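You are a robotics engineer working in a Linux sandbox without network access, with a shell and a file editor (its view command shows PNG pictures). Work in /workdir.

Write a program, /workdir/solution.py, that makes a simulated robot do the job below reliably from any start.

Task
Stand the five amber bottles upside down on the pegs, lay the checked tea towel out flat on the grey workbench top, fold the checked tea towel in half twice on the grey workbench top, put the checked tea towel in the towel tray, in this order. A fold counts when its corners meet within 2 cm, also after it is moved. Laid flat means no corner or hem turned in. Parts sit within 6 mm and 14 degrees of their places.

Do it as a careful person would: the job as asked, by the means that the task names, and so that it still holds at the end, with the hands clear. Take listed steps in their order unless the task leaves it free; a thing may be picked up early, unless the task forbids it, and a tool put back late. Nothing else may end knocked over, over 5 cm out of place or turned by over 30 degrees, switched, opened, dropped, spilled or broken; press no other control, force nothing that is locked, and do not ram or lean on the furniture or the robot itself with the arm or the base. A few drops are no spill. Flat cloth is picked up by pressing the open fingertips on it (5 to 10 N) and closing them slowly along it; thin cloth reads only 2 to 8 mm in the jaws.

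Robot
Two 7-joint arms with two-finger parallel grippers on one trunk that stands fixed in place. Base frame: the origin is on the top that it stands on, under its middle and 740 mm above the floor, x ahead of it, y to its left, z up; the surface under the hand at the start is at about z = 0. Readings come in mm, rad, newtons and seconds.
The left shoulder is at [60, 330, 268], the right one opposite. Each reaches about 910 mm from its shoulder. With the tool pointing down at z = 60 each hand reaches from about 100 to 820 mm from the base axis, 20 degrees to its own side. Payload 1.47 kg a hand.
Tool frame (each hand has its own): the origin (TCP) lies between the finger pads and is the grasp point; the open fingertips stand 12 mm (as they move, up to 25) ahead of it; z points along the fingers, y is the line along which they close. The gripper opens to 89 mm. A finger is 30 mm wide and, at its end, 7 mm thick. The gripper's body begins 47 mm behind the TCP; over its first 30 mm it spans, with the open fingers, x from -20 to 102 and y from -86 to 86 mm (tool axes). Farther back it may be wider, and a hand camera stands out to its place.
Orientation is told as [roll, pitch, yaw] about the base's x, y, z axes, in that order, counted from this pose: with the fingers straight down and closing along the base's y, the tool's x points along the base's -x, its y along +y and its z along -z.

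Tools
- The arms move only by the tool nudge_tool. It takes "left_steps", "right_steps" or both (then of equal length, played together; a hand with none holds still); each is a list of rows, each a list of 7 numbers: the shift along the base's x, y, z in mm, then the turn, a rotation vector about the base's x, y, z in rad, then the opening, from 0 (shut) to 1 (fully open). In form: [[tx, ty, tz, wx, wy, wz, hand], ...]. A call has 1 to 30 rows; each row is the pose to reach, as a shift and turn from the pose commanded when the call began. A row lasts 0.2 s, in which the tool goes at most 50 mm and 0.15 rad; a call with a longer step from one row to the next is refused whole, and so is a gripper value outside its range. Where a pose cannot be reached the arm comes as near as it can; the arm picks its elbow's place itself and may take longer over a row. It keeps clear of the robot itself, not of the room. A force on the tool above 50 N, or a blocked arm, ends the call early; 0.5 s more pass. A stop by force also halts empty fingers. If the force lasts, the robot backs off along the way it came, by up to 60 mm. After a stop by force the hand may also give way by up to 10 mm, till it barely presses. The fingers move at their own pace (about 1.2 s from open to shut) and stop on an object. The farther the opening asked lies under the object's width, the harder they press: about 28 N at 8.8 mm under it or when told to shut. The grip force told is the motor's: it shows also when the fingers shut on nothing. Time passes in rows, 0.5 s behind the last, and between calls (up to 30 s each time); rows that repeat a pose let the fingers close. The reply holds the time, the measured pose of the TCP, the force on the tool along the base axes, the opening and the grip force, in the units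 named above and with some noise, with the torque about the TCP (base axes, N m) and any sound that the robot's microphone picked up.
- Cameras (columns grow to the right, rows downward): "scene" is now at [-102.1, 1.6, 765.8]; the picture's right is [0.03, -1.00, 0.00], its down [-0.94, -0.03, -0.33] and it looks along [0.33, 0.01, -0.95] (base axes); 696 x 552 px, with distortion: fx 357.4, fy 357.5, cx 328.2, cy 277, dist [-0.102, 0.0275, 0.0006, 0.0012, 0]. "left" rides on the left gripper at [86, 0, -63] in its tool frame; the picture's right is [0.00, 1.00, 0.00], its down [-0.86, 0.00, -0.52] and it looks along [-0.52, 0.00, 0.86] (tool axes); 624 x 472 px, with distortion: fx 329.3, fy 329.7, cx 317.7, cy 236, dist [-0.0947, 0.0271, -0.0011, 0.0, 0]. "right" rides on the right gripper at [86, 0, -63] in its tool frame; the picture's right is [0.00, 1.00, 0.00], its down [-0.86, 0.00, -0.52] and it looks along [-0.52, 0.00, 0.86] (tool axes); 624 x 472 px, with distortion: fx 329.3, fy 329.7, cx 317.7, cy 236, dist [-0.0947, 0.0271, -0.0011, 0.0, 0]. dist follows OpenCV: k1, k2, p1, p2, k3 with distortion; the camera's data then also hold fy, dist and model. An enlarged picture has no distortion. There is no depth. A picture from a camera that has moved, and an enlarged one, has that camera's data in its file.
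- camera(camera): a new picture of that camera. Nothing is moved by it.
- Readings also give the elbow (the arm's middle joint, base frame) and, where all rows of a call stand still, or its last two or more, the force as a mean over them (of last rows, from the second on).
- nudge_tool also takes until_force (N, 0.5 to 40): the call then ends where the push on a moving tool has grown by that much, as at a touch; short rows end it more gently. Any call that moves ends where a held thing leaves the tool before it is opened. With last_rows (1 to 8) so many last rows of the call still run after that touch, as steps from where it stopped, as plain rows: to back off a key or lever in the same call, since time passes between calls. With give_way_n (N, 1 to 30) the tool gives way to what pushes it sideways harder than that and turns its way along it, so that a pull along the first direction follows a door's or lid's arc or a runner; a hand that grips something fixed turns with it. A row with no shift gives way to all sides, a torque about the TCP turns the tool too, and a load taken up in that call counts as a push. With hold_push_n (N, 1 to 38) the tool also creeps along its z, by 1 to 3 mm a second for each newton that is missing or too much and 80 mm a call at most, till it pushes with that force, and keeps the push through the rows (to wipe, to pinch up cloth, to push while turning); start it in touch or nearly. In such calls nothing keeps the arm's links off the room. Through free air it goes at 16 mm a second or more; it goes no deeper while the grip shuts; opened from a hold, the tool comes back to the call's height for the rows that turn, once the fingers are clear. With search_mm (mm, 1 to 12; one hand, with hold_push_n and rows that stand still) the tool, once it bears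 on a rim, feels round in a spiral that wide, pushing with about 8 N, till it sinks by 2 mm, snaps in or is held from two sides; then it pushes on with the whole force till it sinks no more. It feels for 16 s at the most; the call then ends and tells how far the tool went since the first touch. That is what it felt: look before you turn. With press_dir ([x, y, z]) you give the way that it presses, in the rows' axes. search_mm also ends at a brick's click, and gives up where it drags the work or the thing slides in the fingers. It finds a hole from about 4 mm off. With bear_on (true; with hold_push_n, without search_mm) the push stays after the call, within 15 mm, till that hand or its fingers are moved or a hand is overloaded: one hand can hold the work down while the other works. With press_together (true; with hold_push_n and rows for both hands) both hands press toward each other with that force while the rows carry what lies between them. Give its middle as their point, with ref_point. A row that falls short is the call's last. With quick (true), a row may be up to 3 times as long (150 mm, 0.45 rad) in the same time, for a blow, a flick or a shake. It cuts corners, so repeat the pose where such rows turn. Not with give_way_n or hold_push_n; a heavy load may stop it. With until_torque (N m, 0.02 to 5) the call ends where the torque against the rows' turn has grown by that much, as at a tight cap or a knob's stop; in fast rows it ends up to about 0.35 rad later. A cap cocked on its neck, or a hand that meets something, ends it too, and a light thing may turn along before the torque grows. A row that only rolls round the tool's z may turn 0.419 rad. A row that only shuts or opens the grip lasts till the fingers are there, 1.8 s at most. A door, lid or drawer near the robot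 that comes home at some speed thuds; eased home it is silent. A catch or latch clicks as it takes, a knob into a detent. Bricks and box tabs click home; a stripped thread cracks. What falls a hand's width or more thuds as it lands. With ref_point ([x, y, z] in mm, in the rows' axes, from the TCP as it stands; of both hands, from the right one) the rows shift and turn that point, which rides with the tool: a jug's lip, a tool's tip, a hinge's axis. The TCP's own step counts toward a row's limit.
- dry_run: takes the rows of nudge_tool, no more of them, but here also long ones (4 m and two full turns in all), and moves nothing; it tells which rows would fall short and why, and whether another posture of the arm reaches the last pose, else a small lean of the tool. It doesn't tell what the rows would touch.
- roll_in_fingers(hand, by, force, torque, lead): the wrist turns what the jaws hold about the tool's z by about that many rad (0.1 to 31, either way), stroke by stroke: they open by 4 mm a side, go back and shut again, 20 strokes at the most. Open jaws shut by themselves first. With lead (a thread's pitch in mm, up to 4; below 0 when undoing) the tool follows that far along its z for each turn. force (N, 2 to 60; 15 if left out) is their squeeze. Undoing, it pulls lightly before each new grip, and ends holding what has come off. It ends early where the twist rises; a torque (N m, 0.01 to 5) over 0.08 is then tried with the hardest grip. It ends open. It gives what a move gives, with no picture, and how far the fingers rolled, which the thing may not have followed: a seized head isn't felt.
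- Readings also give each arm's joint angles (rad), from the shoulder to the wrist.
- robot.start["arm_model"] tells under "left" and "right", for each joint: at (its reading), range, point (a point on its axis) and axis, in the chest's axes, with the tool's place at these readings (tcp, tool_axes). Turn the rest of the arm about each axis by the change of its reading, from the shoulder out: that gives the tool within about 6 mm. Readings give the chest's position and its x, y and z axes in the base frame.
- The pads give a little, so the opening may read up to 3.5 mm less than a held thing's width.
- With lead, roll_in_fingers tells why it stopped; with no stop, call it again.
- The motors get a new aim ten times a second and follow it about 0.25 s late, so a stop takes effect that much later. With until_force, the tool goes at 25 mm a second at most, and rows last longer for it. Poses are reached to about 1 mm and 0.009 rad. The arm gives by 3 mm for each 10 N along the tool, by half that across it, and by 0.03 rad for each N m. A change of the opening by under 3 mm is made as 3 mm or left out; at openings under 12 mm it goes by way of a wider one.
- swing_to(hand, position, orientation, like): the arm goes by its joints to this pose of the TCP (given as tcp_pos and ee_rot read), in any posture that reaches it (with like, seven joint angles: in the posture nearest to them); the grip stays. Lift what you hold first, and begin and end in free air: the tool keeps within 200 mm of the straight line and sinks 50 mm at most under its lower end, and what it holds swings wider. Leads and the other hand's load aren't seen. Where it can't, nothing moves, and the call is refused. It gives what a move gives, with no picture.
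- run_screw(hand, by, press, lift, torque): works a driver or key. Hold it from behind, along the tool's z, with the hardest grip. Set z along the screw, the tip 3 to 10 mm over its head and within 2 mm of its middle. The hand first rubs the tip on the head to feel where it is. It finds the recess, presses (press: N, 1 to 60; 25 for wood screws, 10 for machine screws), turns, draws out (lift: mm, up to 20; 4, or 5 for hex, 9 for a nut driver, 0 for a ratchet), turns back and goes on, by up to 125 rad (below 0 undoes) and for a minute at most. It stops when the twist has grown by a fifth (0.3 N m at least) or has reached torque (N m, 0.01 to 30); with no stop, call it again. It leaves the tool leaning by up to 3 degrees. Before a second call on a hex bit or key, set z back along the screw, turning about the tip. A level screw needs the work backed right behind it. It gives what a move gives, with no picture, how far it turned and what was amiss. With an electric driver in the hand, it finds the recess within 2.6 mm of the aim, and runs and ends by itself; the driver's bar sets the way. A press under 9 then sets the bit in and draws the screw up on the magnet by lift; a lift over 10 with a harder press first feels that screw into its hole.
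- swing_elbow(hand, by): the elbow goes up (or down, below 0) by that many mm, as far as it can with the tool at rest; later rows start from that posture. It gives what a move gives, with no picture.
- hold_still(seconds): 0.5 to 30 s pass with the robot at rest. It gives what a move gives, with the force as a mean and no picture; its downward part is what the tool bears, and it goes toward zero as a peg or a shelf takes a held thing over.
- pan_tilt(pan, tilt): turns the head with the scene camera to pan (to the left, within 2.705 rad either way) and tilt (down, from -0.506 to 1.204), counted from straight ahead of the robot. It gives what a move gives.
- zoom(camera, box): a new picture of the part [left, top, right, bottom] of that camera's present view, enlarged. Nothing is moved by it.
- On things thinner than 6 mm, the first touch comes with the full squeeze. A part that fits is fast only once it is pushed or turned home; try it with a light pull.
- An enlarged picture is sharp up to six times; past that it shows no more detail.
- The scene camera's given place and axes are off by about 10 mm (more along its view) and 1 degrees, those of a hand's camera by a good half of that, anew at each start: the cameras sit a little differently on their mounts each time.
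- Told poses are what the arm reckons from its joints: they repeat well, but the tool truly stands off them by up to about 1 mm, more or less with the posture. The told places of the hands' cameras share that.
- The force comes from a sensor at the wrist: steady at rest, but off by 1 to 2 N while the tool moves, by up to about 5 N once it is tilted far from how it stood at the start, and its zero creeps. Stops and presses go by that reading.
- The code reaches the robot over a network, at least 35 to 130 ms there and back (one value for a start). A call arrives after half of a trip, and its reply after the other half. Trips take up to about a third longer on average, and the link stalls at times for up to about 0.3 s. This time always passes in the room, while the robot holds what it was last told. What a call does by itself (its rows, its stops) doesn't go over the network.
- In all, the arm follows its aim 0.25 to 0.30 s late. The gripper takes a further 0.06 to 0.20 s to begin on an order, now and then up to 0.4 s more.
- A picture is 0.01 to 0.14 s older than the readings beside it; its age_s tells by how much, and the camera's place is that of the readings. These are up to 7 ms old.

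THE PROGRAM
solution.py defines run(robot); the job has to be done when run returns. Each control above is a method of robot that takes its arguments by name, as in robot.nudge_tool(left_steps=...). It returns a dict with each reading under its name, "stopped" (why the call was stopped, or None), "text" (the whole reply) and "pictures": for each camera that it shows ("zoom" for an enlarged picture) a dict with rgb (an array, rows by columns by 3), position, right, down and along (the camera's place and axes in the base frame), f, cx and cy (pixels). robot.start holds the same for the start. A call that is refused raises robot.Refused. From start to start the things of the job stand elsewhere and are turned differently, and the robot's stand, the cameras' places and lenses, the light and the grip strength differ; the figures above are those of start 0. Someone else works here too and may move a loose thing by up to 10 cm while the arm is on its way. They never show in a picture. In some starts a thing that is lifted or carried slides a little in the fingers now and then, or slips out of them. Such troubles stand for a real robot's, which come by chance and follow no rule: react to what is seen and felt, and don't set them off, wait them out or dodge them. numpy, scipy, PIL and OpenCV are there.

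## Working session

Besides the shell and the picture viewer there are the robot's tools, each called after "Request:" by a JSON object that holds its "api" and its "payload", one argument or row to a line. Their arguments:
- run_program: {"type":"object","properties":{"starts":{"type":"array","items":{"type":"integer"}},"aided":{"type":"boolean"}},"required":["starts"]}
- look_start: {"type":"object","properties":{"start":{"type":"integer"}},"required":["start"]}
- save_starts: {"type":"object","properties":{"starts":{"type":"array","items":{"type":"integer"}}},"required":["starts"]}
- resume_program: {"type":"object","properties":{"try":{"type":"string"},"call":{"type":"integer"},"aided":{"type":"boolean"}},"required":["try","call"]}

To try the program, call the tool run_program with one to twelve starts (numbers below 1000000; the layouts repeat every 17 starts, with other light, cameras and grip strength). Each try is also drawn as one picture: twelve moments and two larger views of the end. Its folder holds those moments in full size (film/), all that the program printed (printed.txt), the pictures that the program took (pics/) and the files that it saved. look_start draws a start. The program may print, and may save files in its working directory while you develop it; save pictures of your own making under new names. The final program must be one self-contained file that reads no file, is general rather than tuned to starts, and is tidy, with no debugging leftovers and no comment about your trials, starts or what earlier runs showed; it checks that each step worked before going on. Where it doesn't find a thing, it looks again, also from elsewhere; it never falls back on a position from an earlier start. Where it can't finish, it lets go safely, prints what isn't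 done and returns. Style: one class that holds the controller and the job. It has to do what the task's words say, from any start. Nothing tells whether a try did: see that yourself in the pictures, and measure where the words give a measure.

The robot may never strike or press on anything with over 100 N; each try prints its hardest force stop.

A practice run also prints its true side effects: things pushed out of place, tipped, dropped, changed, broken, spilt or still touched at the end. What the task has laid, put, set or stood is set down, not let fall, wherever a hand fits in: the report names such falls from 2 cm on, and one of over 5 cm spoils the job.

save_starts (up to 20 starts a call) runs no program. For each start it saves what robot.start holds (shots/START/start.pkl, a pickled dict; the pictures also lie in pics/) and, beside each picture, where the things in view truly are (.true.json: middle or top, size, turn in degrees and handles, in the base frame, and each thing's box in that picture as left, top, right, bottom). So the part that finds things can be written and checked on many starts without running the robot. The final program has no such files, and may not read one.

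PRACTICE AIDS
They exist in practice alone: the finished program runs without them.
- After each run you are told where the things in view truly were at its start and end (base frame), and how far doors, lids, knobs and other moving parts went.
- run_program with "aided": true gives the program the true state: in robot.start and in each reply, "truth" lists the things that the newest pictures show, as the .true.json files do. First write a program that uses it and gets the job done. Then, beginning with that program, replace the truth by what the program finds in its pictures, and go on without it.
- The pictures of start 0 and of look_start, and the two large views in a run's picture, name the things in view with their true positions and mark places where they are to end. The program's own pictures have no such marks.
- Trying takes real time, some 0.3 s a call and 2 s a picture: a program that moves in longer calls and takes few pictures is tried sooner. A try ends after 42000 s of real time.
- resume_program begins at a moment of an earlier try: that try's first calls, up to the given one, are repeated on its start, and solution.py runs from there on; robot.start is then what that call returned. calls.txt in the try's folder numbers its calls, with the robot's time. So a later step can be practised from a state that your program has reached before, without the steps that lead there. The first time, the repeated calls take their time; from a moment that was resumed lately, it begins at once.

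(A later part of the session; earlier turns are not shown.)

```bash
cd /workdir; wc -l src/*.py; cat build.sh; cat src/a_geo.py src/c_ctl.py
```

```text
   254 src/a_geo.py
   109 src/b_arm.py
   147 src/b_cloth.py
   270 src/c_ctl.py
   434 src/d_bottles.py
   175 src/e_bench.py
   356 src/f_cloth.py
    91 src/g_job.py
     9 src/x1.py
    43 src/x2.py
    56 src/x3.py
     8 src/x4.py
     2 src/x5.py
    13 src/x6.py
    16 src/y_oracle.py
    37 src/z_dev.py
  2020 total
#!/bin/bash
# build.sh xN : development build with experiment xN
cd /workdir; cat src/[a-h]_*.py src/z_dev.py src/y_oracle.py src/$1.py > solution.py; python3 -m py_compile solution.py
"""Stands five bottles on the pegs of a draining rack, then spreads, folds and stows a checked tea towel.

Lengths are in mm, angles in rad, and places in the robot's base frame.
"""
import cv2
import numpy as np
from scipy import ndimage
from scipy.optimize import least_squares
from scipy.spatial.transform import Rotation

PI = np.pi
UP = np.array([0.0, 0.0, 1.0])
HANDS = ("left", "right")
SIDE = {"left": 1, "right": -1}
OTHER = {"left": "right", "right": "left"}
BASE = {"left": np.array([60.0, 330.0]), "right": np.array([60.0, -330.0])}
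DOWN = np.diag([-1.0, 1.0, -1.0])
OPEN, ASTRIDE = 88.8, 42.0
BASE_RADIUS, TRUNK_ROOM = 65.0, 125.0
WIDE = {"left": (PI / 2, 0.0, 0.0), "right": (-PI / 2, -0.14, 0.0)}
NARROW = {"left": (-PI / 2, 0.15, 0.15), "right": (-PI / 2, 0.38, 0.38)}
CRUMPLED, ROUGH, FLAT, HALVED, TURNED, QUARTERED, STOWED = range(7)

BOTTLE_LENGTH, BOTTLE_RADIUS, LIP_RADIUS, NECK_RADIUS = 92.0, 17.8, 10.2, 8.7
PEG_LENGTH, PEG_RADIUS, PEG_PITCH = 56.0, 3.5, 52.0
BOARD_HEIGHT = 8.7
TRAY_SIZE, TRAY_HEIGHT = np.array([310.0, 250.0]), 25.0
TOWEL_LENGTH, TOWEL_WIDTH = 455.0, 314.0
LANE_WIDTH = 412.0
TOWEL_STEPS, TIME_LIMIT = 40, 3000
PLAN_ORIGIN, PLAN_SIZE = np.array([0.0, -600.0]), (660, 1300)
CAMERA_STEPS = [1, 1, 1, 0.004, 0.004, 0.004]
RACK_STEPS = [1, 1, 1, 0.01, 0.01, 0.01]


# ---------------------------------------------------------------- geometry

def unit(v):
    v = np.asarray(v, float)
    return v / np.maximum(np.linalg.norm(v, axis=-1, keepdims=True), 1e-9)


def norm(v):
    return np.linalg.norm(v, axis=-1)


def heading(v):
    return np.arctan2(v[1], v[0])


def toward(angle):
    return np.array([np.cos(angle), np.sin(angle)])


def wrap(angle):
    return (angle + PI) % (2 * PI) - PI


def turn(vector):
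    return Rotation.from_rotvec(vector).as_matrix()


def turn_vector(matrix):
    return Rotation.from_matrix(matrix).as_rotvec()


def tool_axes(yaw, lean=(0.0, 0.0)):
    """Fingers down, turned by yaw, then leaning so that they point along lean by its length."""
    return turn([lean[1], -lean[0], 0.0]) @ turn(UP * yaw) @ DOWN


def yaw_and_lean(axes):
    lean = unit(axes[:2, 2]) * np.arccos(np.clip(-axes[2, 2], -1, 1))
    return heading(-(tool_axes(0.0, lean) @ DOWN).T @ axes[:, 0]), lean


def finger_lead(width):
    """How far the fingertips stand ahead of the tool's centre at this opening."""
    return float(np.interp(width, [0, 40, 55, 70, 80, 89], [25, 24.5, 22.5, 19.3, 16, 12]))


def robust_fit(errors, guess, steps, widths=(3.0, 0.8)):
    """Least squares that gives less and less weight to outliers; steps are the unknowns' typical sizes."""
    guess, steps = np.asarray(guess, float), np.asarray(steps, float)
    x = np.full(len(guess), 100.0)
    for width in widths:
        x = least_squares(lambda x: errors(guess + (x - 100) * steps), x, loss="cauchy", f_scale=width,
                          diff_step=2e-3, max_nfev=30).x
    return guess + (x - 100) * steps


# ---------------------------------------------------------------- pictures

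def corrected(view, error):
    """The view with its camera shifted and turned on its mount."""
    mount = view["mount"]
    return dict(view, place=view["place"] + mount @ error[:3], axes=turn(mount @ error[3:]) @ view["axes"])


def project(view, points):
    q = (np.asarray(points, float) - view["place"]) @ view["axes"]
    x, y = [np.clip(q[..., i] / np.maximum(q[..., 2], 1.0), -2, 2) for i in (0, 1)]
    k1, k2, p1, p2, k3 = view["dist"]
    r = x * x + y * y
    gain = 1 + r * (k1 + r * (k2 + r * k3))
    return np.stack([x * gain + 2 * p1 * x * y + p2 * (r + 2 * x * x),
                     y * gain + 2 * p2 * x * y + p1 * (r + 2 * y * y)], -1) * view["focus"] + view["centre"]


def rays(view, pixels):
    flat = ((np.asarray(pixels, float) - view["centre"]) / view["focus"]).reshape(-1, 1, 2)
    xy = cv2.undistortPoints(flat, np.eye(3), view["dist"]).reshape(np.shape(pixels))
    return unit(np.concatenate([xy, np.ones_like(xy[..., :1])], -1) @ view["axes"].T)


def on_plane(view, pixels, z):
    ray = rays(view, pixels)
    return view["place"] + ray * (z - view["place"][2]) / np.minimum(ray[..., 2:], -0.02)


def in_picture(view, pixels, margin=0):
    return ((pixels >= margin) & (pixels <= np.array(view["rgb"].shape[1::-1]) - 1 - margin)).all(-1)


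def sample(image, pixels):
    return ndimage.map_coordinates(image, [pixels[..., 1], pixels[..., 0]], order=1, mode="nearest")


def signed_distance(mask):
    """Pixels to the mask's outline, negative inside."""
    mask = mask.astype(np.uint8)
    inside, outside = [cv2.distanceTransform(m, cv2.DIST_L2, 0) for m in (mask, 1 - mask)]
    return np.clip(np.where(mask > 0, 0.5 - inside, outside - 0.5), -200, 200)


def disc(radius):
    return cv2.getStructuringElement(cv2.MORPH_ELLIPSE, (2 * int(radius) + 1,) * 2)


def morph(mask, operation, radius):
    return cv2.morphologyEx(mask.astype(np.uint8), operation, disc(radius)) > 0


def blobs(mask, least):
    """The pixels (column, row) of each connected part with at least so many, the largest first."""
    count, labels, stats, _ = cv2.connectedComponentsWithStats(mask.astype(np.uint8))
    order = [i for i in 1 + np.argsort(-stats[1:count, 4]) if stats[i, 4] >= least]
    return [np.argwhere(labels == i)[:, ::-1].astype(float) for i in order]


def channels(rgb, blur=0.8):
    return cv2.split(cv2.GaussianBlur(rgb.astype(np.float32), (0, 0), blur) + 1.0)


def dark_mask(rgb):
    """Dark things, with their edges half way between them and what lies behind."""
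    light = np.maximum.reduce(channels(rgb, 0.7))
    return light < np.clip((cv2.erode(light, disc(3)) + cv2.dilate(light, disc(3))) / 2, 62, 112)


def peg_mask(rgb):
    r, g, b = channels(rgb, 0.7)
    green = (g - np.maximum(r, b)) / g
    return green > np.maximum(0.45 * cv2.dilate(green, disc(3)), 0.14)


def bottle_mask(rgb):
    r, g, b = channels(rgb, 1.2)
    dark = dark_mask(rgb)
    amber = dark & (r > 1.18 * g) & (r > g + 7) & (r - g > 1.6 * (g - b))
    return ndimage.binary_fill_holes(dark & morph(amber, cv2.MORPH_DILATE, 4))


def usual_grey(colours):
    """The middling colour of the bright, nearly grey ones among these."""
    colours = np.reshape(colours, (-1, 3)).astype(float)
    return np.median(colours[(np.ptp(colours, axis=1) < 0.3 * colours[:, 1]) & (colours[:, 1] > 60)], 0)


def tints(rgb, grey, blur=0.8):
    """How much redder than green, greener than blue and lighter each pixel is than the grey, as logarithms."""
    r, g, b = [np.log(channel / (level + 1)) for channel, level in zip(channels(rgb, blur), grey)]
    return r - g, g - b, g


def wood_mask(rgb, grey):
    red, yellow, light = tints(rgb, grey)
    return (red > 0.08) & (yellow > 0.17) & (yellow > 0.7 * red) & (light > -0.9)


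def finger_outline():
    """Points on the edges of the open fingers that the hand camera sees against the room, in tool axes."""
    y = OPEN / 2
    edges = [((10.6, y, 12), (-10.6, y, 12), 8), ((-14.6, y, 8), (-14.6, y, -12), 8),
             ((14.7, y + 7.8, 10), (14.7, y + 7.8, 1), 5), ((14.7, y + 8.9, -7), (14.7, y + 8.9, -16), 5),
             ((14.7, y + 3, 12.1), (14.7, y + 6, 12.1), 4)]
    points = np.vstack([np.linspace(*edge) for edge in edges])
    return np.vstack([points, points * [1, -1, 1]])


def fingertip_outline(eye):
    """Points on the outline of the open fingers' ends as seen from eye, all in tool axes."""
    points = []
    for side in (1, -1):
        corners = np.array([(way * x, side * (OPEN / 2 + y), z) for way in (1, -1) for y in (0, 7.25)
                            for x, z in ((11.9, 12), (14, 9.9), (14, -14))])
        across = np.linalg.svd([corners.mean(0) - eye])[2][1:]
        hull = corners[cv2.convexHull((1000 * unit(corners - eye) @ across.T).astype(np.float32), returnPoints=False).ravel()]
        points += [np.linspace(a, b, int(norm(a - b) / 3) + 2)[1:-1] for a, b in zip(hull, np.roll(hull, 1, 0)) if max(a[2], b[2]) > 0]
    points = np.vstack(points)
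    return points[(np.abs(points[:, 1]) < OPEN / 2 + 1) | (points[:, 2] > 9)]


def lathe_outline(eye, foot, axis, sides, ends):
    """Outline of a turned shape seen from eye; sides and ends are pairs of (distance along the axis, radius)."""
    along, radius = np.array(list(sides) + list(ends), float).T[:, :, None]
    middle = foot + along * axis
    across = unit(np.cross(axis, middle - eye))
    points = [middle[:-2] + sign * radius[:-2] * across[:-2] for sign in (1, -1)]
    for i, way in ((-2, -1), (-1, 1)):
        bulge = np.cross(axis, across[i]) * way * np.sign((middle[i] - eye) @ axis)
        points.append([middle[i] + radius[i] * (np.cos(a) * bulge + np.sin(a) * across[i]) for a in (-0.7, -0.35, 0, 0.35, 0.7)])
    return np.vstack(points)


def bottle_outline(eye, foot, axis, held=False):
    """A bottle's outline; of a held one only the part that stands clear of the fingers."""
    body = [(s, BOTTLE_RADIUS - 0.25) for s in np.linspace(36 if held else 5, 53, 6)]
    neck = [(77, NECK_RADIUS), (81, NECK_RADIUS), (87, LIP_RADIUS), (90, LIP_RADIUS)]
    points = lathe_outline(eye, foot, axis, body + neck, [(0.8, BOTTLE_RADIUS - 1), (BOTTLE_LENGTH - 0.4, LIP_RADIUS)])
    return np.delete(points, np.s_[-10:-5], 0) if held else points


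def peg_outline(eye, tip, axis):
    sides = [(s - PEG_LENGTH, PEG_RADIUS) for s in (4, 13, 22, 31, 40, 48)]
    return lathe_outline(eye, tip, axis, sides, [(-PEG_LENGTH, PEG_RADIUS), (-0.5, 1.2)])


def rack_frame(rack):
    """The five peg tips and the rack's axes (x along the row, z along the pegs) for (middle tip, yaw, lean)."""
    axes = turn([rack[5], -rack[4], 0.0]) @ turn(UP * rack[3])
    return rack[:3] + np.arange(-2, 3)[:, None] * PEG_PITCH * axes[:, 0], axes


def rack_block(rack):
    """The corners of the block that bears the pegs."""
    corners = [(x, y, z) for x in (-136, 136) for y in (-36, 36) for z in (-PEG_LENGTH - 30, -PEG_LENGTH)]
    return rack[:3] + corners @ rack_frame(rack)[1].T


def bottle_on_peg(rack, peg):
    """The foot and axis of a bottle that stands upside down on this peg."""
    tips, frame = rack_frame(rack)
    return tips[peg] + (BOTTLE_LENGTH - PEG_LENGTH) * frame[:, 2], -frame[:, 2]


class Job:
    """The controller and the job."""

    def __init__(self, robot):
        self.robot = robot
        self.troubles = (RuntimeError, ValueError, cv2.error, robot.Refused)
        self.now = robot.start
        self.width = {hand: min(OPEN, self.now[hand + "_gripper_width"]) for hand in HANDS}
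        self.camera_error = {camera: np.zeros(6) for camera in (*HANDS, "scene")}
        chest = np.array(self.now["chest position"], float)
        self.arms = {hand: dict(at=np.array(m["at"]), range=np.array(m["range"]), point=m["point"] + chest,
                                axis=unit(m["axis"]), tcp=m["tcp"] + chest,
                                tool_axes=Rotation.from_matrix(np.array(m["tool_axes"]).T).as_matrix())
                     for hand, m in ((hand, robot.start["arm_model"][hand]) for hand in HANDS)}
        self.head = self.grey = self.edge = None
        self.rack, self.filled = None, []
        self.bottles, self.spots, self.grasp = [], [], None
        self.tray, self.tray_shift = None, np.zeros(3)
        self.lane, self.right_bound = 0.0, None
        self.stance, self.sides, self.misses, self.hems_out = WIDE, None, 0, False

    # ------------------------------------------------------------ controller

    def call(self, name, **arguments):
        reply = getattr(self.robot, name)(**arguments)
        if "left_tcp_pos" in reply:
            self.now = reply
        return reply

    def pose(self, hand):
        return (np.array(self.now[hand + "_tcp_pos"], float),
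                Rotation.from_euler("xyz", self.now[hand + "_ee_rot"]).as_matrix() @ DOWN)

    def place(self, hand):
        return self.pose(hand)[0]

    def fingertips(self, hand):
        place, axes = self.pose(hand)
        return place + finger_lead(self.gap(hand)) * axes[:, 2]

    def joints(self, hand):
        return np.array(self.now[hand + "_joint angles"], float)

    def gap(self, hand):
        return self.now[hand + "_gripper_width"]

    def rows(self, options=None, **rows):
        """Plays rows of (shift, turn, opening in mm); tells whether they ran to their end."""
        steps = {hand + "_steps": [[*map(float, row[:6]), float(np.clip(row[6] / OPEN, 0, 1))] for row in table]
                 for hand, table in rows.items()}
        stopped = self.call("nudge_tool", **steps, **(options or {}))["stopped"]
        for hand, table in rows.items():
            self.width[hand] = table[-1][6]
        return not stopped

    def trace(self, step, ways):
        """Cuts ways of (place, axes, opening) into rows; None keeps a value. The wrist never turns through its stop."""
        last, traced = {}, {hand: [] for hand in ways}
        for hand in ways:
            place, axes = self.pose(hand)
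            yaw, lean = yaw_and_lean(axes)
            joints = self.joints(hand)
            near = heading(place[:2] - BASE[hand]) + PI + SIDE[hand] * (joints[6] + joints[4] * np.cos(joints[5]))
            last[hand] = np.r_[place, lean, near + wrap(yaw - near), self.width[hand]]
        for poses in zip(*ways.values()):
            goal = {hand: last[hand].copy() for hand in ways}
            for target, (hand, (place, axes, width)) in zip(goal.values(), zip(ways, poses)):
                if place is not None:
                    target[:3] = place
                if axes is not None:
                    yaw, target[3:5] = yaw_and_lean(axes)
                    near = heading(target[:2] - BASE[hand]) + PI
                    target[5] = near + wrap(yaw - near)
                if width is not None:
                    target[6] = last[hand][6] = width
            change = [goal[hand] - last[hand] for hand in ways]
            count = int(max(max(norm(c[:3]) / step, (norm(c[3:5]) + abs(c[5]) * min(1, norm(c[3:5]))) / 0.14,
                                norm(c[3:6]) / 0.135) for c in change)) + 1
            for hand in ways:
                traced[hand] += [(s[:3], tool_axes(s[5], s[3:5]), s[6]) for s in np.linspace(last[hand], goal[hand], count + 1)[1:]]
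            last = goal
        return traced

    def free_rows(self, hand, poses):
        """How many of these poses the arm can follow before its elbow drifts too far back."""
        joints = self.joints(hand)
        for count, (place, axes, _) in enumerate(poses):
            joints = arm_follow(self.arms[hand], joints, place, axes)[0]
            if elbow_room(self.arms[hand], joints) < 0:
                return count
        return len(poses)

    def keeps_apart(self, ways):
        """Whether the arms stay clear of each other along these poses."""
        joints, widths = {hand: self.joints(hand) for hand in HANDS}, {hand: self.gap(hand) for hand in HANDS}
        least = min(0.0, arms_gap(self.arms, joints, widths)) - 3
        for poses in zip(*ways.values()):
            for hand, (place, axes, width) in zip(ways, poses):
                joints[hand], widths[hand] = arm_follow(self.arms[hand], joints[hand], place, axes)[0], width
            if arms_gap(self.arms, joints, widths) < least:
                self.log("too close")  # DEV
                return False
        return True

    def attempt(self, step=45, rest=0, options=None, **ways):
        """Moves the hands along their ways together; tells whether they got there."""
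        left = {hand: poses + poses[-1:] * rest for hand, poses in self.trace(step, ways).items()}
        origin = {hand: self.pose(hand) for hand in ways}
        while any(left.values()):
            for hand in ways:
                if self.free_rows(hand, left[hand][:4]) < len(left[hand][:4]):
                    self.swing(hand, origin[hand])
            count = min(self.free_rows(hand, left[hand][:30]) for hand in ways)
            if count == 0 or not self.keeps_apart({hand: poses[:count] for hand, poses in left.items()}):
                return False
            rows = {hand: [[*(place - origin[hand][0]), *turn_vector(axes @ origin[hand][1].T), width]
                           for place, axes, width in poses[:count]] for hand, poses in left.items()}
            origin = {hand: poses[count - 1][:2] for hand, poses in left.items()}
            left = {hand: poses[count:] for hand, poses in left.items()}
            if not self.rows(options, **rows) or any(norm(self.place(hand) - origin[hand][0]) > 15 for hand in ways):
                return False
        return True

    def go(self, step=45, rest=0, **ways):
        if not self.attempt(step, rest, **ways):
            raise RuntimeError(self.now["stopped"] or "a pose was out of reach")

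    def raised(self, hand, by, width=None):
        return self.place(hand) + by * UP, None, width

    def grip(self, hand, width):
        self.rows(**{hand: [[0, 0, 0, 0, 0, 0, width]]})

    def over(self, hand, place, yaw, width=None, tuck=0.0):
        """A pose with the fingers as upright as the arm allows there."""
        place = np.array(place, float)
        out = place[:2] - BASE[hand]
        twist = np.clip((SIDE[hand] * (yaw - heading(out)) + 0.4) % (2 * PI) - 0.4, 0.55, 2 * PI - 0.55)
        near = np.interp(norm(out) + np.interp(place[2], [80, 180], [40, 0]), [110, 150, 200, 250, 300], [0.85, 0.72, 0.5, 0.25, 0])
        far = max(0.0, norm(out) - np.interp(place[2], [30, 200, 300, 400, 480, 560], [680, 650, 610, 530, 460, 350])) / 260
        return place, tool_axes(heading(out) + SIDE[hand] * twist, far * unit(out) - [near + tuck, 0]), width

    def ascend(self, hands, height):
        """Lifts these hands straight to at least this height, leaning as the arms need it there."""
        ways = {}
        for hand in hands:
            place, axes = self.pose(hand)
            if place[2] < height - 10:
                ways[hand] = [self.raised(hand, min(40, height - place[2])), self.over(hand, [*place[:2], height], yaw_and_lean(axes)[0])]
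        return not ways or self.attempt(40, **ways)

    def swing(self, hand, pose):
        """Goes to a pose by the joints, into the posture that the arm usually has there."""
        place, axes = pose[:2]
        like = self.posture(hand, place, axes)[0]
        goal = dict(hand=hand, position=place.tolist(), like=like.tolist(), orientation=Rotation.from_matrix(axes @ DOWN).as_euler("xyz").tolist())
        try:
            self.call("swing_to", **goal)
        except self.robot.Refused:
            if not self.contorted(hand):
                raise
            self.straighten(hand)
            self.call("swing_to", **goal)

    def attempt_swing(self, hand, pose):
        try:
            self.swing(hand, pose)
        except self.robot.Refused:
            return False
        return True

    def contorted(self, hand):
        return abs(self.joints(hand)[4]) > 1.2 or self.joints(hand)[5] < 0.2

    def straighten(self, hand):
        """Holds the hand out high with its wrist straight, from where the wrist can bend either way."""
        self.log("straighten")  # DEV
        out = self.over(hand, [*(BASE[hand] + [470, 0]), 330], PI)
        self.attempt(**{hand: [self.raised(hand, max(0, 300 - self.place(hand)[2])), out]})
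        self.raise_elbow(hand)
        self.attempt(**{hand: [(out[0] + [90, 0, 0], tool_axes(PI, np.array([1.0, 0.0])), None)]})

    def raise_elbow(self, *hands):
        """Brings an elbow that has drifted aside back over the arm, with the tool at rest."""
        for hand in hands:
            if abs(self.joints(hand)[2]) > 0.45:
                self.call("swing_elbow", hand=hand, by=200)

    def posture(self, hand, place, axes):
        """The arm's usual joint angles at this pose, and how far they miss it."""
        return arm_follow(self.arms[hand], usual_posture(hand, place, axes), place, axes)

    def reach_margin(self, hand, place, axes):
        """Roughly how many mm the arm has to spare at this pose, also toward the other arm."""
        joints, miss = self.posture(hand, place, axes)
        gap = arms_gap(self.arms, {hand: joints, OTHER[hand]: self.joints(OTHER[hand])}, {**self.width, hand: 60})
        return min(arm_margin(self.arms[hand], joints), gap - 20) - 10 * max(0.0, miss - 1)

    # ------------------------------------------------------------ cameras

    def view(self, camera, picture):
        tcp, mount = (np.zeros(3), np.eye(3)) if camera == "scene" else self.pose(camera)
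        return corrected(dict(rgb=picture["rgb"], place=np.array(picture["position"], float), tcp=tcp, mount=mount,
                              axes=np.array([picture["right"], picture["down"], picture["along"]], float).T,
                              focus=np.array([picture["f"], picture.get("fy", picture["f"])], float),
                              centre=np.array([picture["cx"], picture["cy"]], float),
                              dist=np.array(picture.get("dist", [0] * 5), float)), self.camera_error[camera])

    def look(self, camera):
        return self.view(camera, self.call("camera", camera=camera)["pictures"][camera])

    def zoom(self, points):
        """An enlarged view from the head that takes in these points."""
        pixels = project(self.head, points)
        box = [*np.maximum(pixels.min(0), 0), *np.minimum(pixels.max(0), np.array(self.head["rgb"].shape[1::-1]) - 1)]
        return self.view("scene", self.call("zoom", camera="scene", box=[int(value) for value in box])["pictures"]["zoom"])

    def look_from(self, hand, place, yaw):
        self.go(rest=1, **{hand: [self.over(hand, place, yaw)]})
        return self.look(hand)

    def finger_errors(self, views):
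        """How far the open fingers' outline lies off in these views, as a function of the camera's error."""
        distance = signed_distance(dark_mask(np.maximum.reduce([view["rgb"] for view in views])))
        view = views[-1]
        points = view["tcp"] + finger_outline() @ view["mount"].T

        def errors(error):
            if error.ndim > 1:
                return sample(distance, project(view, points - error[:, None] @ view["mount"].T))
            return np.r_[sample(distance, project(corrected(view, error), points)), error[:3] / 8, error[3:] / 0.004]
        return errors

    def calibrate(self, hand, views):
        """Finds where the hand's camera really sits from its own fingers; returns the views corrected."""
        errors = self.finger_errors(views)
        shifts = np.mgrid[(slice(-18, 19, 1.5),) * 3].reshape(3, -1).T
        shift = shifts[np.minimum(np.abs(errors(shifts)), 8).sum(1).argmin()]
        error = robust_fit(errors, np.r_[shift, 0, 0, 0], CAMERA_STEPS)
        self.camera_error[hand] += error
        return [corrected(view, error) for view in views]

    def calibrate_head(self):
        """Finds where the head's camera really sits from the fingertips, shown to it at several places."""
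        for hand in HANDS:
            self.swing(hand, self.over(hand, [470, SIDE[hand] * 340, 300], PI))
        self.head = self.look("scene")
        sights = []
        for x, y, z, tuck in ((470, 340, 200, 0.5), (250, 135, 160, 0.5), (480, 135, 160, 0.55), (590, 135, 50, 0.2)):
            self.go(rest=2, **{hand: [self.over(hand, [x, SIDE[hand] * y, z], PI, OPEN, tuck)] for hand in HANDS})
            for hand in HANDS:
                place, axes = self.pose(hand)
                view = self.zoom(place + [[-60, -90, 0], [60, 90, 0], [-60, 90, 0], [60, -90, 0]])
                points = place + fingertip_outline((view["place"] - place) @ axes) @ axes.T
                distance = signed_distance(dark_mask(view["rgb"])) * norm(place - view["place"]) / view["focus"][0]
                sights.append((view, points, distance))
        self.go(**{hand: [self.raised(hand, 170)] for hand in HANDS})

        def errors(x):
            return np.concatenate([sample(distance, project(corrected(view, x[:6]), points)) - x[6] for view, points, distance in sights]
                                  + [x / [15, 15, 15, 0.03, 0.03, 0.03, 0.3]])
        shifts = np.mgrid[-36:37:3.0, -36:37:3.0, -20:21:10.0].reshape(3, -1).T
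        costs = sum(np.minimum(np.abs(sample(distance, project(view, points - shifts[:, None]))), 7).sum(1) for view, points, distance in sights)
        x = robust_fit(errors, np.r_[shifts[costs.argmin()], 0, 0, 0, 0], CAMERA_STEPS + [0.3], (4, 1.5, 0.6))
        self.log("head", x[:3], 1000 * x[3:6], x[6], np.percentile(np.abs(errors(x)), [50, 80]))  # DEV
        self.camera_error["scene"] += x[:6]
        self.head = corrected(self.head, x[:6])
        return np.median(np.abs(errors(x))) < 1.0
```

```bash
cd /workdir; cat src/f_cloth.py
```

```text
    # ------------------------------------------------------------ handling cloth

    def abreast(self, middle, span, yaws, angle=0.0, tucks=0.0):
        """Poses for both hands on either side of a place, on a line along y turned by angle."""
        across = np.r_[toward(angle + PI / 2), 0] * span / 2
        return {hand: self.over(hand, middle + SIDE[hand] * across, yaw + angle, tuck=tuck)
                for hand, yaw, tuck in zip(HANDS, yaws, np.broadcast_to(tucks, 2))}

    def together(self, poses, step=25, rest=0):
        self.go(step, rest, **{hand: [pose[hand] for pose in poses] for hand in HANDS})

    def holds(self, *hands, least=1.0):
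        return all(least < self.gap(hand) < 20 and self.width[hand] == 0 for hand in hands)

    def pinch(self, hand, place, yaw, width):
        """Presses the open fingertips on the cloth at this place and closes them along it."""
        lead = finger_lead(width)
        if not self.attempt(rest=1, **{hand: [self.over(hand, [*place, 160], yaw, width), (np.r_[place, lead + 22], tool_axes(yaw), None)]}):
            return False
        self.attempt(9, options=dict(until_force=5), **{hand: [(np.r_[place, lead + 4], None, None)]})
        self.rows(dict(hold_push_n=8), **{hand: [[0] * 6 + [share * width] for share in (1, 1, 1, 1, 2 / 3, 1 / 3, 0, 0)]})
        return self.holds(hand)

    def pinch_corner(self, hand, find):
        """Makes the best pinch that find offers and lifts it a little; looks and tries again where it slips."""
        tried = []
        for _ in range(3):
            choices = find(hand, tried)
            if not choices:
                return False
            _, place, yaw, width = min(choices, key=lambda choice: choice[0] + sum(norm(choice[1] - old) < 15 for old in tried))
            self.log("pinch", hand, place, yaw, width)  # DEV
            tried.append(place)
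            self.ascend([hand], 160)
            if not (self.holds(OTHER[hand]) or self.attempt_swing(hand, self.over(hand, [*place, 220], yaw))):
                continue
            if self.pinch(hand, place, yaw, width) and self.attempt(25, **{hand: [self.raised(hand, 50)]}) and self.holds(hand, least=1.8):
                return True
            self.let_go([hand], 60)
            self.park([hand])
        return False

    def let_go(self, hands, width):
        self.rows(**{hand: [[*(-back * self.pose(hand)[1][:, 2]), 0, 0, 0, width] for back in (0, 0, 10, 35, 75)] for hand in hands})

    def put_down(self):
        """Lets go of the towel; the hand that holds it higher first draws it onto the lane."""
        holder = max((hand for hand in HANDS if self.holds(hand)), key=lambda hand: self.place(hand)[2], default=None)
        for hand in HANDS:
            if hand != holder:
                self.let_go([hand], 50)
                self.park([hand])
        if holder:
            self.ascend([holder], 220)
            self.attempt(30, **{holder: [self.over(holder, [x, self.lane, z], PI) for x, z in ((430, 260), (300, 70))]})
            self.let_go([holder], 50)

    def stretch(self, most):
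        """Draws the hands apart till the cloth between them is taut; returns their distance."""
        self.raise_elbow(*HANDS)
        across = self.place("left") - self.place("right")
        shifts = 6 * np.arange(1, np.clip((most - norm(across)) / 12 + 1, 2, 30))
        self.rows(dict(until_force=3), **{hand: [[*(SIDE[hand] * shift * unit(across)), 0, 0, 0, 0] for shift in shifts] for hand in HANDS})
        if not self.holds(*HANDS):
            raise RuntimeError("the towel slipped out")
        return norm(self.place("left") - self.place("right"))

    def hem_poses(self, places, tilts, width, angle=0.0, under=0):
        """Both hands closing along x with their fingertips at these places, tilted back toward the robot.

        With under = 1 the places are those of the outer fingers' tips."""
        poses = {}
        for hand, tilt in zip(places, np.broadcast_to(tilts, 2)):
            yaw, *splays = self.stance[hand]
            splay = np.interp(places[hand][0], [330, 450], splays)
            frame = turn(UP * angle) @ turn([0, tilt, 0])
            axes = frame @ turn([-SIDE[hand] * splay, 0, 0]) @ tool_axes(yaw)
            back = finger_lead(width) * axes[:, 2] - 15 * np.sin(splay) * frame[:, 2] + under * width / 2 * frame[:, 0]
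            poses[hand] = (places[hand] - back, axes, width)
        return poses

    def hem_way(self, way, width=0, under=0):
        """Poses along a way of (x or both hands' x, z, tilt), each hand at its own y; near its base it tilts back more."""
        poses = []
        for x, z, tilt in way:
            places = {hand: np.array([own, self.sides[hand], z]) for hand, own in zip(HANDS, np.broadcast_to(x, 2))}
            least = np.interp([norm(places[hand][:2] - BASE[hand]) for hand in HANDS], [230, 262, 340, 420], [0.14, 0, -0.25, -0.5])
            poses.append(self.hem_poses(places, np.maximum(tilt, least), width, 0.0, under))
        return poses

    def slide(self, places, shifts):
        """Presses the fingertips on the cloth at these places and moves it by the shifts."""
        self.together([self.hem_poses({hand: np.r_[places[hand], z] for hand in HANDS}, 0, 16) for z in (90, 6)], 35, 1)
        count = int(max(norm(shift) for shift in shifts.values()) / 8) + 2
        shares = np.r_[np.zeros(4), np.linspace(0, 1, min(count, 24))[1:], 1]
        self.rows(dict(hold_push_n=8, press_dir=[0, 0, -1]),
                  **{hand: [[*(share * shifts[hand]), 0, 0, 0, 0, 16] for share in shares] for hand in HANDS})
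        self.together([{hand: self.raised(hand, 110) for hand in HANDS}], 30)

    def push_out(self, towel, stance, overhang, span, offset=0.0):
        """Slides the towel till its far edge overhangs the bench, ready for hands so far apart about an offset from
        that edge's middle; returns the towel's corners as they lie then."""
        self.stance = stance
        overhang += (0, 5, -3)[self.misses % 3]
        for hand in HANDS:
            self.swing(hand, self.hem_poses({hand: np.array([self.edge - 30, self.lane + SIDE[hand] * 190, 210])}, 0, 16)[hand])
        for last in (False, False, True):
            corners = fit_sheet(towel)[0]
            middle = corners[1:3, 1].mean()
            self.sides = {hand: middle + offset + SIDE[hand] * span / 2 for hand in HANDS}
            hems = {hand: rim(towel, y, 1) for hand, y in self.sides.items()}
            aside = np.clip(middle, self.lane - 12, self.lane + 12) - middle
            self.log("push", np.array(list(hems.values())) - self.edge, aside)  # DEV
            if last or abs(aside) < 10 and all(abs(self.edge + overhang - x) < 4.5 for x in hems.values()):
                return corners
            inside = np.clip(list(self.sides.values()), self.right_bound + 20, self.left_bound() - 24)
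            self.slide({hand: np.array([min(hems[hand], self.edge) - 55, y]) for hand, y in zip(HANDS, inside)},
                       {hand: np.array([self.edge + overhang - hems[hand], aside]) for hand in HANDS})
            towel = self.watch_towel()

    def take_hem(self, thickness=1.0):
        """Scoops up the edge of the cloth that overhangs the bench and grips it by its faces; jaws that read less than
        this thickness have missed a layer."""
        edge = self.edge
        self.together(self.hem_way([(edge + 22, 120, 0.3), (edge + 38, 30, 0.6)], 80, 1), 35, 1)
        self.peek("above")  # DEV
        self.together(self.hem_way([(edge + x, z, 0.6) for x, z in ((38, -26), (8, -25), (4, -9), (0, 5))], 80, 1), 15, 1)
        self.together([self.hem_way([(edge, 5, 0.6)], width, 1)[0] for width in (64, 48, 36, 24, 12, 0, 0)], 15, 1)
        self.misses = 0 if self.holds(*HANDS, least=1.0 if self.misses else thickness) else self.misses + 1
        if self.misses:
            self.drop_hem([20, 0, 30])
            raise RuntimeError("the towel's edge was missed")
        self.together(self.hem_way([(edge - 6, 30, 0.5)]), 15)
        before = {hand: self.place(hand)[1] for hand in HANDS}
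        self.rows(dict(until_force=2), **{hand: [[0, SIDE[hand] * shift, 0, 0, 0, 0, 0] for shift in (2, 4, 6)] for hand in HANDS})
        self.sides = {hand: self.sides[hand] + self.place(hand)[1] - before[hand] - SIDE[hand] for hand in HANDS}
        self.peek("gripped")  # DEV

    def shift_sides(self, shift):
        self.sides = {hand: y + shift for hand, y in self.sides.items()}

    def drop_hem(self, away=None):
        """Opens the jaws a little and draws the fingers off the cloth, by default along themselves."""
        ways = {hand: -45 * self.pose(hand)[1][:, 2] if away is None else np.array(away) for hand in HANDS}
        self.rows(**{hand: [[*(share * way), 0, 0, 0, 22] for share in (0, 0, 0, 0.3, 0.6, 1)] for hand, way in ways.items()})
        self.ascend(HANDS, 180)

    # ------------------------------------------------------------ spreading the towel

    def take_trailing(self, hand):
        """The other hand trails the towel over the lane, and this one takes the corner that is dragged last."""
        holder, side = OTHER[hand], SIDE[hand]
        self.park([hand])
        for lower in (0, 0, 130, 240):
            way = [self.over(holder, [x, self.lane + side * y, z], -2.23 * side)
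                   for x, y, z in ((235, 110, 560 - lower), (280, 80, 505 - lower), (575, -150, 280 - 0.8 * lower))]
            self.ascend([holder], 220)
            self.go(rest=5, **{holder: way[:1]})
            self.go(35, **{holder: way[1:]})
            if self.pinch_corner(hand, self.trailing_corner):
                return
        raise RuntimeError("no trailing corner was caught")

    def stretch_diagonal(self):
        """Lifts the towel by both hands and draws it taut; returns their distance."""
        span = np.clip(norm(self.place("left") - self.place("right")), 230, 380)
        self.together([{hand: self.raised(hand, 50) for hand in HANDS}, self.abreast([400, self.lane + 30, 380], span, (PI, PI))], 40)
        return self.stretch(560)

    def lay_diagonal(self, span, tolerance):
        """Lays down the two flaps that hang from the diagonal; returns the hand beside the better one and its length."""
        poses = [self.abreast([x, self.lane + 38, z], span - slack, (PI, PI))
                 for x, z, slack in ((198, 352, 12), (230, 283, 15), (305, 210, 20), (484, 100, 22))]
        self.together(poses[:1], 35, 4)
        self.together(poses[1:], 35)
        towel, held = self.watch_towel(290), {hand: self.fingertips(hand)[:2] for hand in HANDS}
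        flaps = [(doubt, hand, norm(tip - held[hand])) for hand in HANDS for doubt, tip, _ in flap_tips(towel, held[hand])
                 if doubt < tolerance and norm(tip - held[hand]) < norm(tip - held[OTHER[hand]]) + 10]
        self.log("lay", [(round(float(a), 1), b, int(c)) for a, b, c in flaps])  # DEV
        return min(flaps, default=(0, None, 0))[1:]

    def take_flap(self, hand):
        """The other hand leans aside, and this one lets go and takes the corner of the flap next to it."""
        holder = OTHER[hand]
        self.go(20, **{hand: [(self.place(hand) - [30, 12 * SIDE[hand], 15], None, None)]})
        self.let_go([hand], 54)
        axes = tool_axes(PI, 0.3 * toward(PI + 0.6 * SIDE[holder]))
        self.go(25, **{holder: [(self.fingertips(holder) - 15 * UP - 25 * axes[:, 2], axes, None)], hand: [self.raised(hand, 75)]})
        return self.pinch_corner(hand, self.flap_corner) and self.holds(holder)

    def take_short_side(self, towel):
        """Takes trailing corners, hand after hand, till two opposite ones are held, and then the one next to either;
        returns the hands' yaws at which that short side hangs untwisted."""
        holder = "right" if towel["outline"][:, 1].mean() < self.lane + 200 else "left"
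        if not self.pinch_corner(holder, self.loose_corner):
            raise RuntimeError("the towel could not be picked up")
        for rounds in range(6):
            if self.late():
                break
            self.take_trailing(OTHER[holder])
            span = self.stretch_diagonal()
            self.log("diagonal", span)  # DEV
            better, length = self.lay_diagonal(span, 3.2 + 0.9 * rounds) if span > 0.8 * TOWEL_LENGTH else (None, 0)
            if length < (160 if rounds else 215):
                self.let_go([holder], 54)
                holder = OTHER[holder]
            elif self.take_flap(OTHER[better]):
                return [SIDE[hand] * (PI + 0.8 if hand == better else 0.25) for hand in HANDS]
            else:
                holder = better
        raise RuntimeError("the corners of a short side were not caught")

    def spread(self, towel):
        """Hangs the towel from the corners of a short side and draws it in over the bench's far edge."""
        def clear_of_rack(x, y, z, tuck):
            eased = [yaw if abs(yaw) < 1 else np.interp(x, [220, 320], [np.copysign(PI, yaw), yaw]) for yaw in yaws]
            slack = np.interp(x, [220, 400], [16, 0])
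            for up in range(0, 130, 6):
                poses = self.abreast([x, y, z + up], max(176, span - slack), eased, tucks=tuck)
                if all(clearance(*pose[:2], 30, self.rack, self.standing(), False) > 8 for pose in poses.values()):
                    break
            return poses

        yaws = self.take_short_side(towel)
        self.together([{hand: self.raised(hand, 110) for hand in HANDS}, self.abreast([540, self.lane, 440], 176, yaws)], 35)
        span = max(176, self.stretch(300) - 8)
        self.log("short", span)  # DEV
        self.peek("short")  # DEV
        end = min(self.lane, max(185 - span / 2, self.right_bound + 15 + span / 2))
        way = [(570, self.lane, 330, 0), (400, self.lane, 170, 0.2), *np.linspace((300, self.lane, 125, 0.3), (200, end, 85, 0.2), 5),
               (175, end, 68, 0.15), (150, end, 50, 0.1)]
        self.together([clear_of_rack(*step) for step in way], 30)
        self.raise_elbow(*HANDS)
        self.let_go(HANDS, 30)
        self.together([clear_of_rack(240, end, 190, 0), self.abreast([330, self.lane, 230], 300, yaws)], 45)

    def smooth_corners(self, towel):
        """Strokes the two far corners outward with the fingertips and presses them, which lays a curled one down."""
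        def stroke(*way):
            return {hand: [(np.r_[np.clip(corner - inside * toward(SIDE[hand] * PI / 4), *bounds), finger_lead(16) + z], tool_axes(PI), 16)
                           for inside, z in way] for hand, corner in zip(HANDS, corners[2:0:-1])}

        corners = fit_sheet(towel)[0]
        corners[1:3, 1] += np.array([-0.5, 0.5]) * max(0, TOWEL_WIDTH - 20 - corners[2, 1] + corners[1, 1])
        bounds = [0, self.right_bound + 20], [self.edge - 8, self.left_bound() - 24]
        room = min(clearance(*pose, self.rack, self.standing(), False) for pose in stroke((83, 4), (22, 4))["right"])
        if room > 6 and self.attempt(35, 1, **stroke((83, 190), (83, 16))):
            self.attempt(7, options=dict(until_force=6), **stroke((83, 4), (22, 4)))
            self.rows(dict(hold_push_n=7), **{hand: [[0, 0, 0, 0, 0, 0, 16]] * 3 for hand in HANDS})
            self.peek("stroked")  # DEV
        self.ascend(HANDS, 205)

    def spread_again(self, towel):
        """Takes the towel by the faces of its far hem and draws it in once more, which leaves no corner creased."""
        self.push_out(towel, WIDE, 14, TOWEL_WIDTH - 52)
        self.take_hem()
        self.shift_sides(self.lane - np.mean(list(self.sides.values())))
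        self.together(self.hem_way([(480, 200, 0.1), (470, 400, -0.25), (545, 445, -0.45), (590, 420, -0.5)]), 35, 4)
        self.peek("hang")  # DEV
        way = self.hem_way([(590, 330, -0.4), (400, 160, 0.1), (300, 105, 0.3), (200, 66, 0.55)])
        ends = [self.hem_way([(self.edge - TOWEL_LENGTH + 14, 34, (0.7, tilt))])[0] for tilt in (0.7, 0.6, 0.5, 0.4)]
        free = [end for end in ends if clearance(*end["right"], self.rack, self.standing(), False) > 28]
        self.together(way + (free or ends[-1:])[:1], 30, 1)
        self.peek("drawn")  # DEV
        self.drop_hem([-8, 0, 40])
        self.together([self.abreast([330, self.lane, 230], 300, (PI / 2, -PI / 2))], 45)

    # ------------------------------------------------------------ folding and stowing it

    def fold_over(self, corners, lift, flush, trim, thickness=1.0):
        """Takes the pushed-out towel by its far side and turns that over onto the near side, flush with the edges at
        these hands; it lifts that side by half the towel and lift, and trim (x, y) makes up for how the cloth settles."""
        height = (corners[1:3, 0].mean() - corners[::3, 0].mean()) / 2 + lift
        insets = {hand: corner[1] - self.sides[hand] for hand, corner in zip(HANDS, corners[2:0:-1])}
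        depths = np.array([np.interp(self.sides[hand], corners[1:3, 1], corners[1:3, 0]) - self.edge for hand in HANDS])
        self.take_hem(thickness)
        self.together(self.hem_way([(self.edge + 2, 100, 0.3), (self.edge + 22, height, 0.1)]), 20, 1)
        lower = self.watch_towel()
        near = np.array([rim(lower, self.sides[hand], -1) for hand in HANDS])
        rise = lower["outline"][np.abs(lower["outline"][:, 0] - near.mean() - (height - 64) / 2) < 12, 1]
        shift = np.mean([SIDE[hand] * (SIDE[hand] * rise).max() - insets[hand] - self.sides[hand] for hand in flush])
        self.log("aim", near, depths, shift)  # DEV
        self.shift_sides(np.clip(shift, -30, 30) + trim[1])
        x = near + np.clip(depths, 8, 24) + trim[0]
        way = [(x + 195, 212, 0.05), (x + 120, 138, -0.05), (x + 55, 88, -0.15), (x + 12, 32, -0.25), (x, 16, -0.25)]
        self.together(self.hem_way([step for step in way if step[1] < height + 10]), 18, 1)
        self.peek("over")  # DEV
        self.drop_hem()

    def fold_across(self, towel):
        self.fold_over(self.push_out(towel, WIDE, 15, TOWEL_WIDTH - 52), lift=8, flush=HANDS, trim=(1, -3))

    def press_along(self, way):
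        """Lowers the open fingertips onto the cloth at the first of these poses, and takes it along through the others."""
        def above(poses, up):
            return {hand: (place + up * UP, axes, width) for hand, (place, axes, width) in poses.items()}

        for hand, pose in above(way[0], 186).items():
            self.swing(hand, pose)
        self.go(35, 1, **{hand: [above(way[0], up)[hand] for up in (56, 0)] for hand in way[0]})
        self.attempt(25, options=dict(hold_push_n=7, press_dir=[0, 0, -1]), **{hand: [poses[hand] for poses in way[:1] * 3 + way + way[-1:]] for hand in way[0]})
        self.peek("turned")  # DEV
        self.attempt(30, **{hand: [self.raised(hand, 20)] for hand in way[0]})
        self.ascend(way[0], 130)

    def turn_towel(self, towel):
        """Turns the doubled towel on the bench, by a hand near each short side, till those face along x."""
        def poses(angle, middle):
            return {hand: (np.r_[middle + SIDE[hand] * (TOWEL_WIDTH / 2 - 31) * toward(angle + PI / 2), finger_lead(80) + 7],
                           tool_axes(angle + SIDE[hand] * PI / 2), 80) for hand in HANDS}

        def inside(angle, middle):
            """The nearest middle at which the corners keep clear of the edge and the rack."""
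            reach = np.abs([toward(angle), toward(angle + PI / 2)]).T @ [TOWEL_LENGTH / 4, TOWEL_WIDTH / 2]
            return np.array([min(middle[0], self.edge - 5 - reach[0]), max(middle[1], self.right_bound + 10 + reach[1])])

        corners = fit_sheet(towel)[0]
        axis = max(corners[2] + corners[3] - corners[0] - corners[1], corners[0] + corners[3] - corners[1] - corners[2], key=norm)
        start, middle = (heading(axis) + PI / 4) % PI - 3 * PI / 4, corners.mean(0)
        steps = np.linspace([start, *middle], [-PI / 2, middle[0], self.lane], 25)[1:]
        self.press_along([poses(start, middle)] + [poses(step[0], inside(step[0], step[1:])) for step in steps])
        self.go(left=[self.over("left", [500, self.lane + 170, 270], PI / 2)], right=[self.over("right", [330, self.lane - 170, 250], -PI / 2)])

    def fold_along(self, towel):
        self.hems_out = False
        self.fold_over(self.push_out(towel, NARROW, 18, 171, 2), lift=-17, flush=["left"], trim=(5, 0), thickness=2.15)

    def spin_towel(self, towel):
        """Turns the folded towel on the bench, by one hand on its middle, till its open side faces the far edge."""
        middle = fit_sheet(towel)[0].mean(0)
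        shift = [min(middle[0], self.edge - 145), self.lane] - middle
        self.press_along([{"left": (np.r_[middle + min(3 * share, 1) * shift, finger_lead(80) + 10], tool_axes(0.1 + share * PI), 80)}
                          for share in np.linspace(0, 1, 25)])
        self.hems_out = True

    def stow(self, towel):
        """Takes the folded towel by all layers of its open side and lays it down in the tray."""
        if not self.hems_out:
            self.spin_towel(towel)
            towel = self.find_towel()
        self.return_tray(towel["outline"][:, 1].max() + 14)
        middle = self.push_out(self.watch_towel(), NARROW, 19, 162, -3)[:, 1].mean()
        self.take_hem()
        self.together(self.hem_way([(self.edge - 28, 90, 0.4), (self.edge - 73, 185, 0.2)]), 25)

        def over_tray(along, z):
            centre, angle = self.tray[:2], self.tray[2]
            places = {hand: np.r_[centre + along * toward(angle) + (self.sides[hand] - middle) * toward(angle + PI / 2), z] for hand in HANDS}
            return self.hem_poses(places, (np.interp(places["left"][0], [210, 300, 380], [0.65, 0.4, 0.3]), 0.15), 0, angle)
        self.together([over_tray(-95, 185)], 30, 3)
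        self.peek("hang3")  # DEV
        self.together([over_tray(*step) for step in ((-95, 155), (-65, 125), (-20, 92), (70, 38), (108, 22))], 18, 1)
        self.peek("down")  # DEV
        self.drop_hem()
        self.go(right=[self.over("right", [430, self.tray[1] - 220, 250], -PI / 2)], left=[self.over("left", [420, self.tray[1] + 180, 250], -PI / 2)])
```

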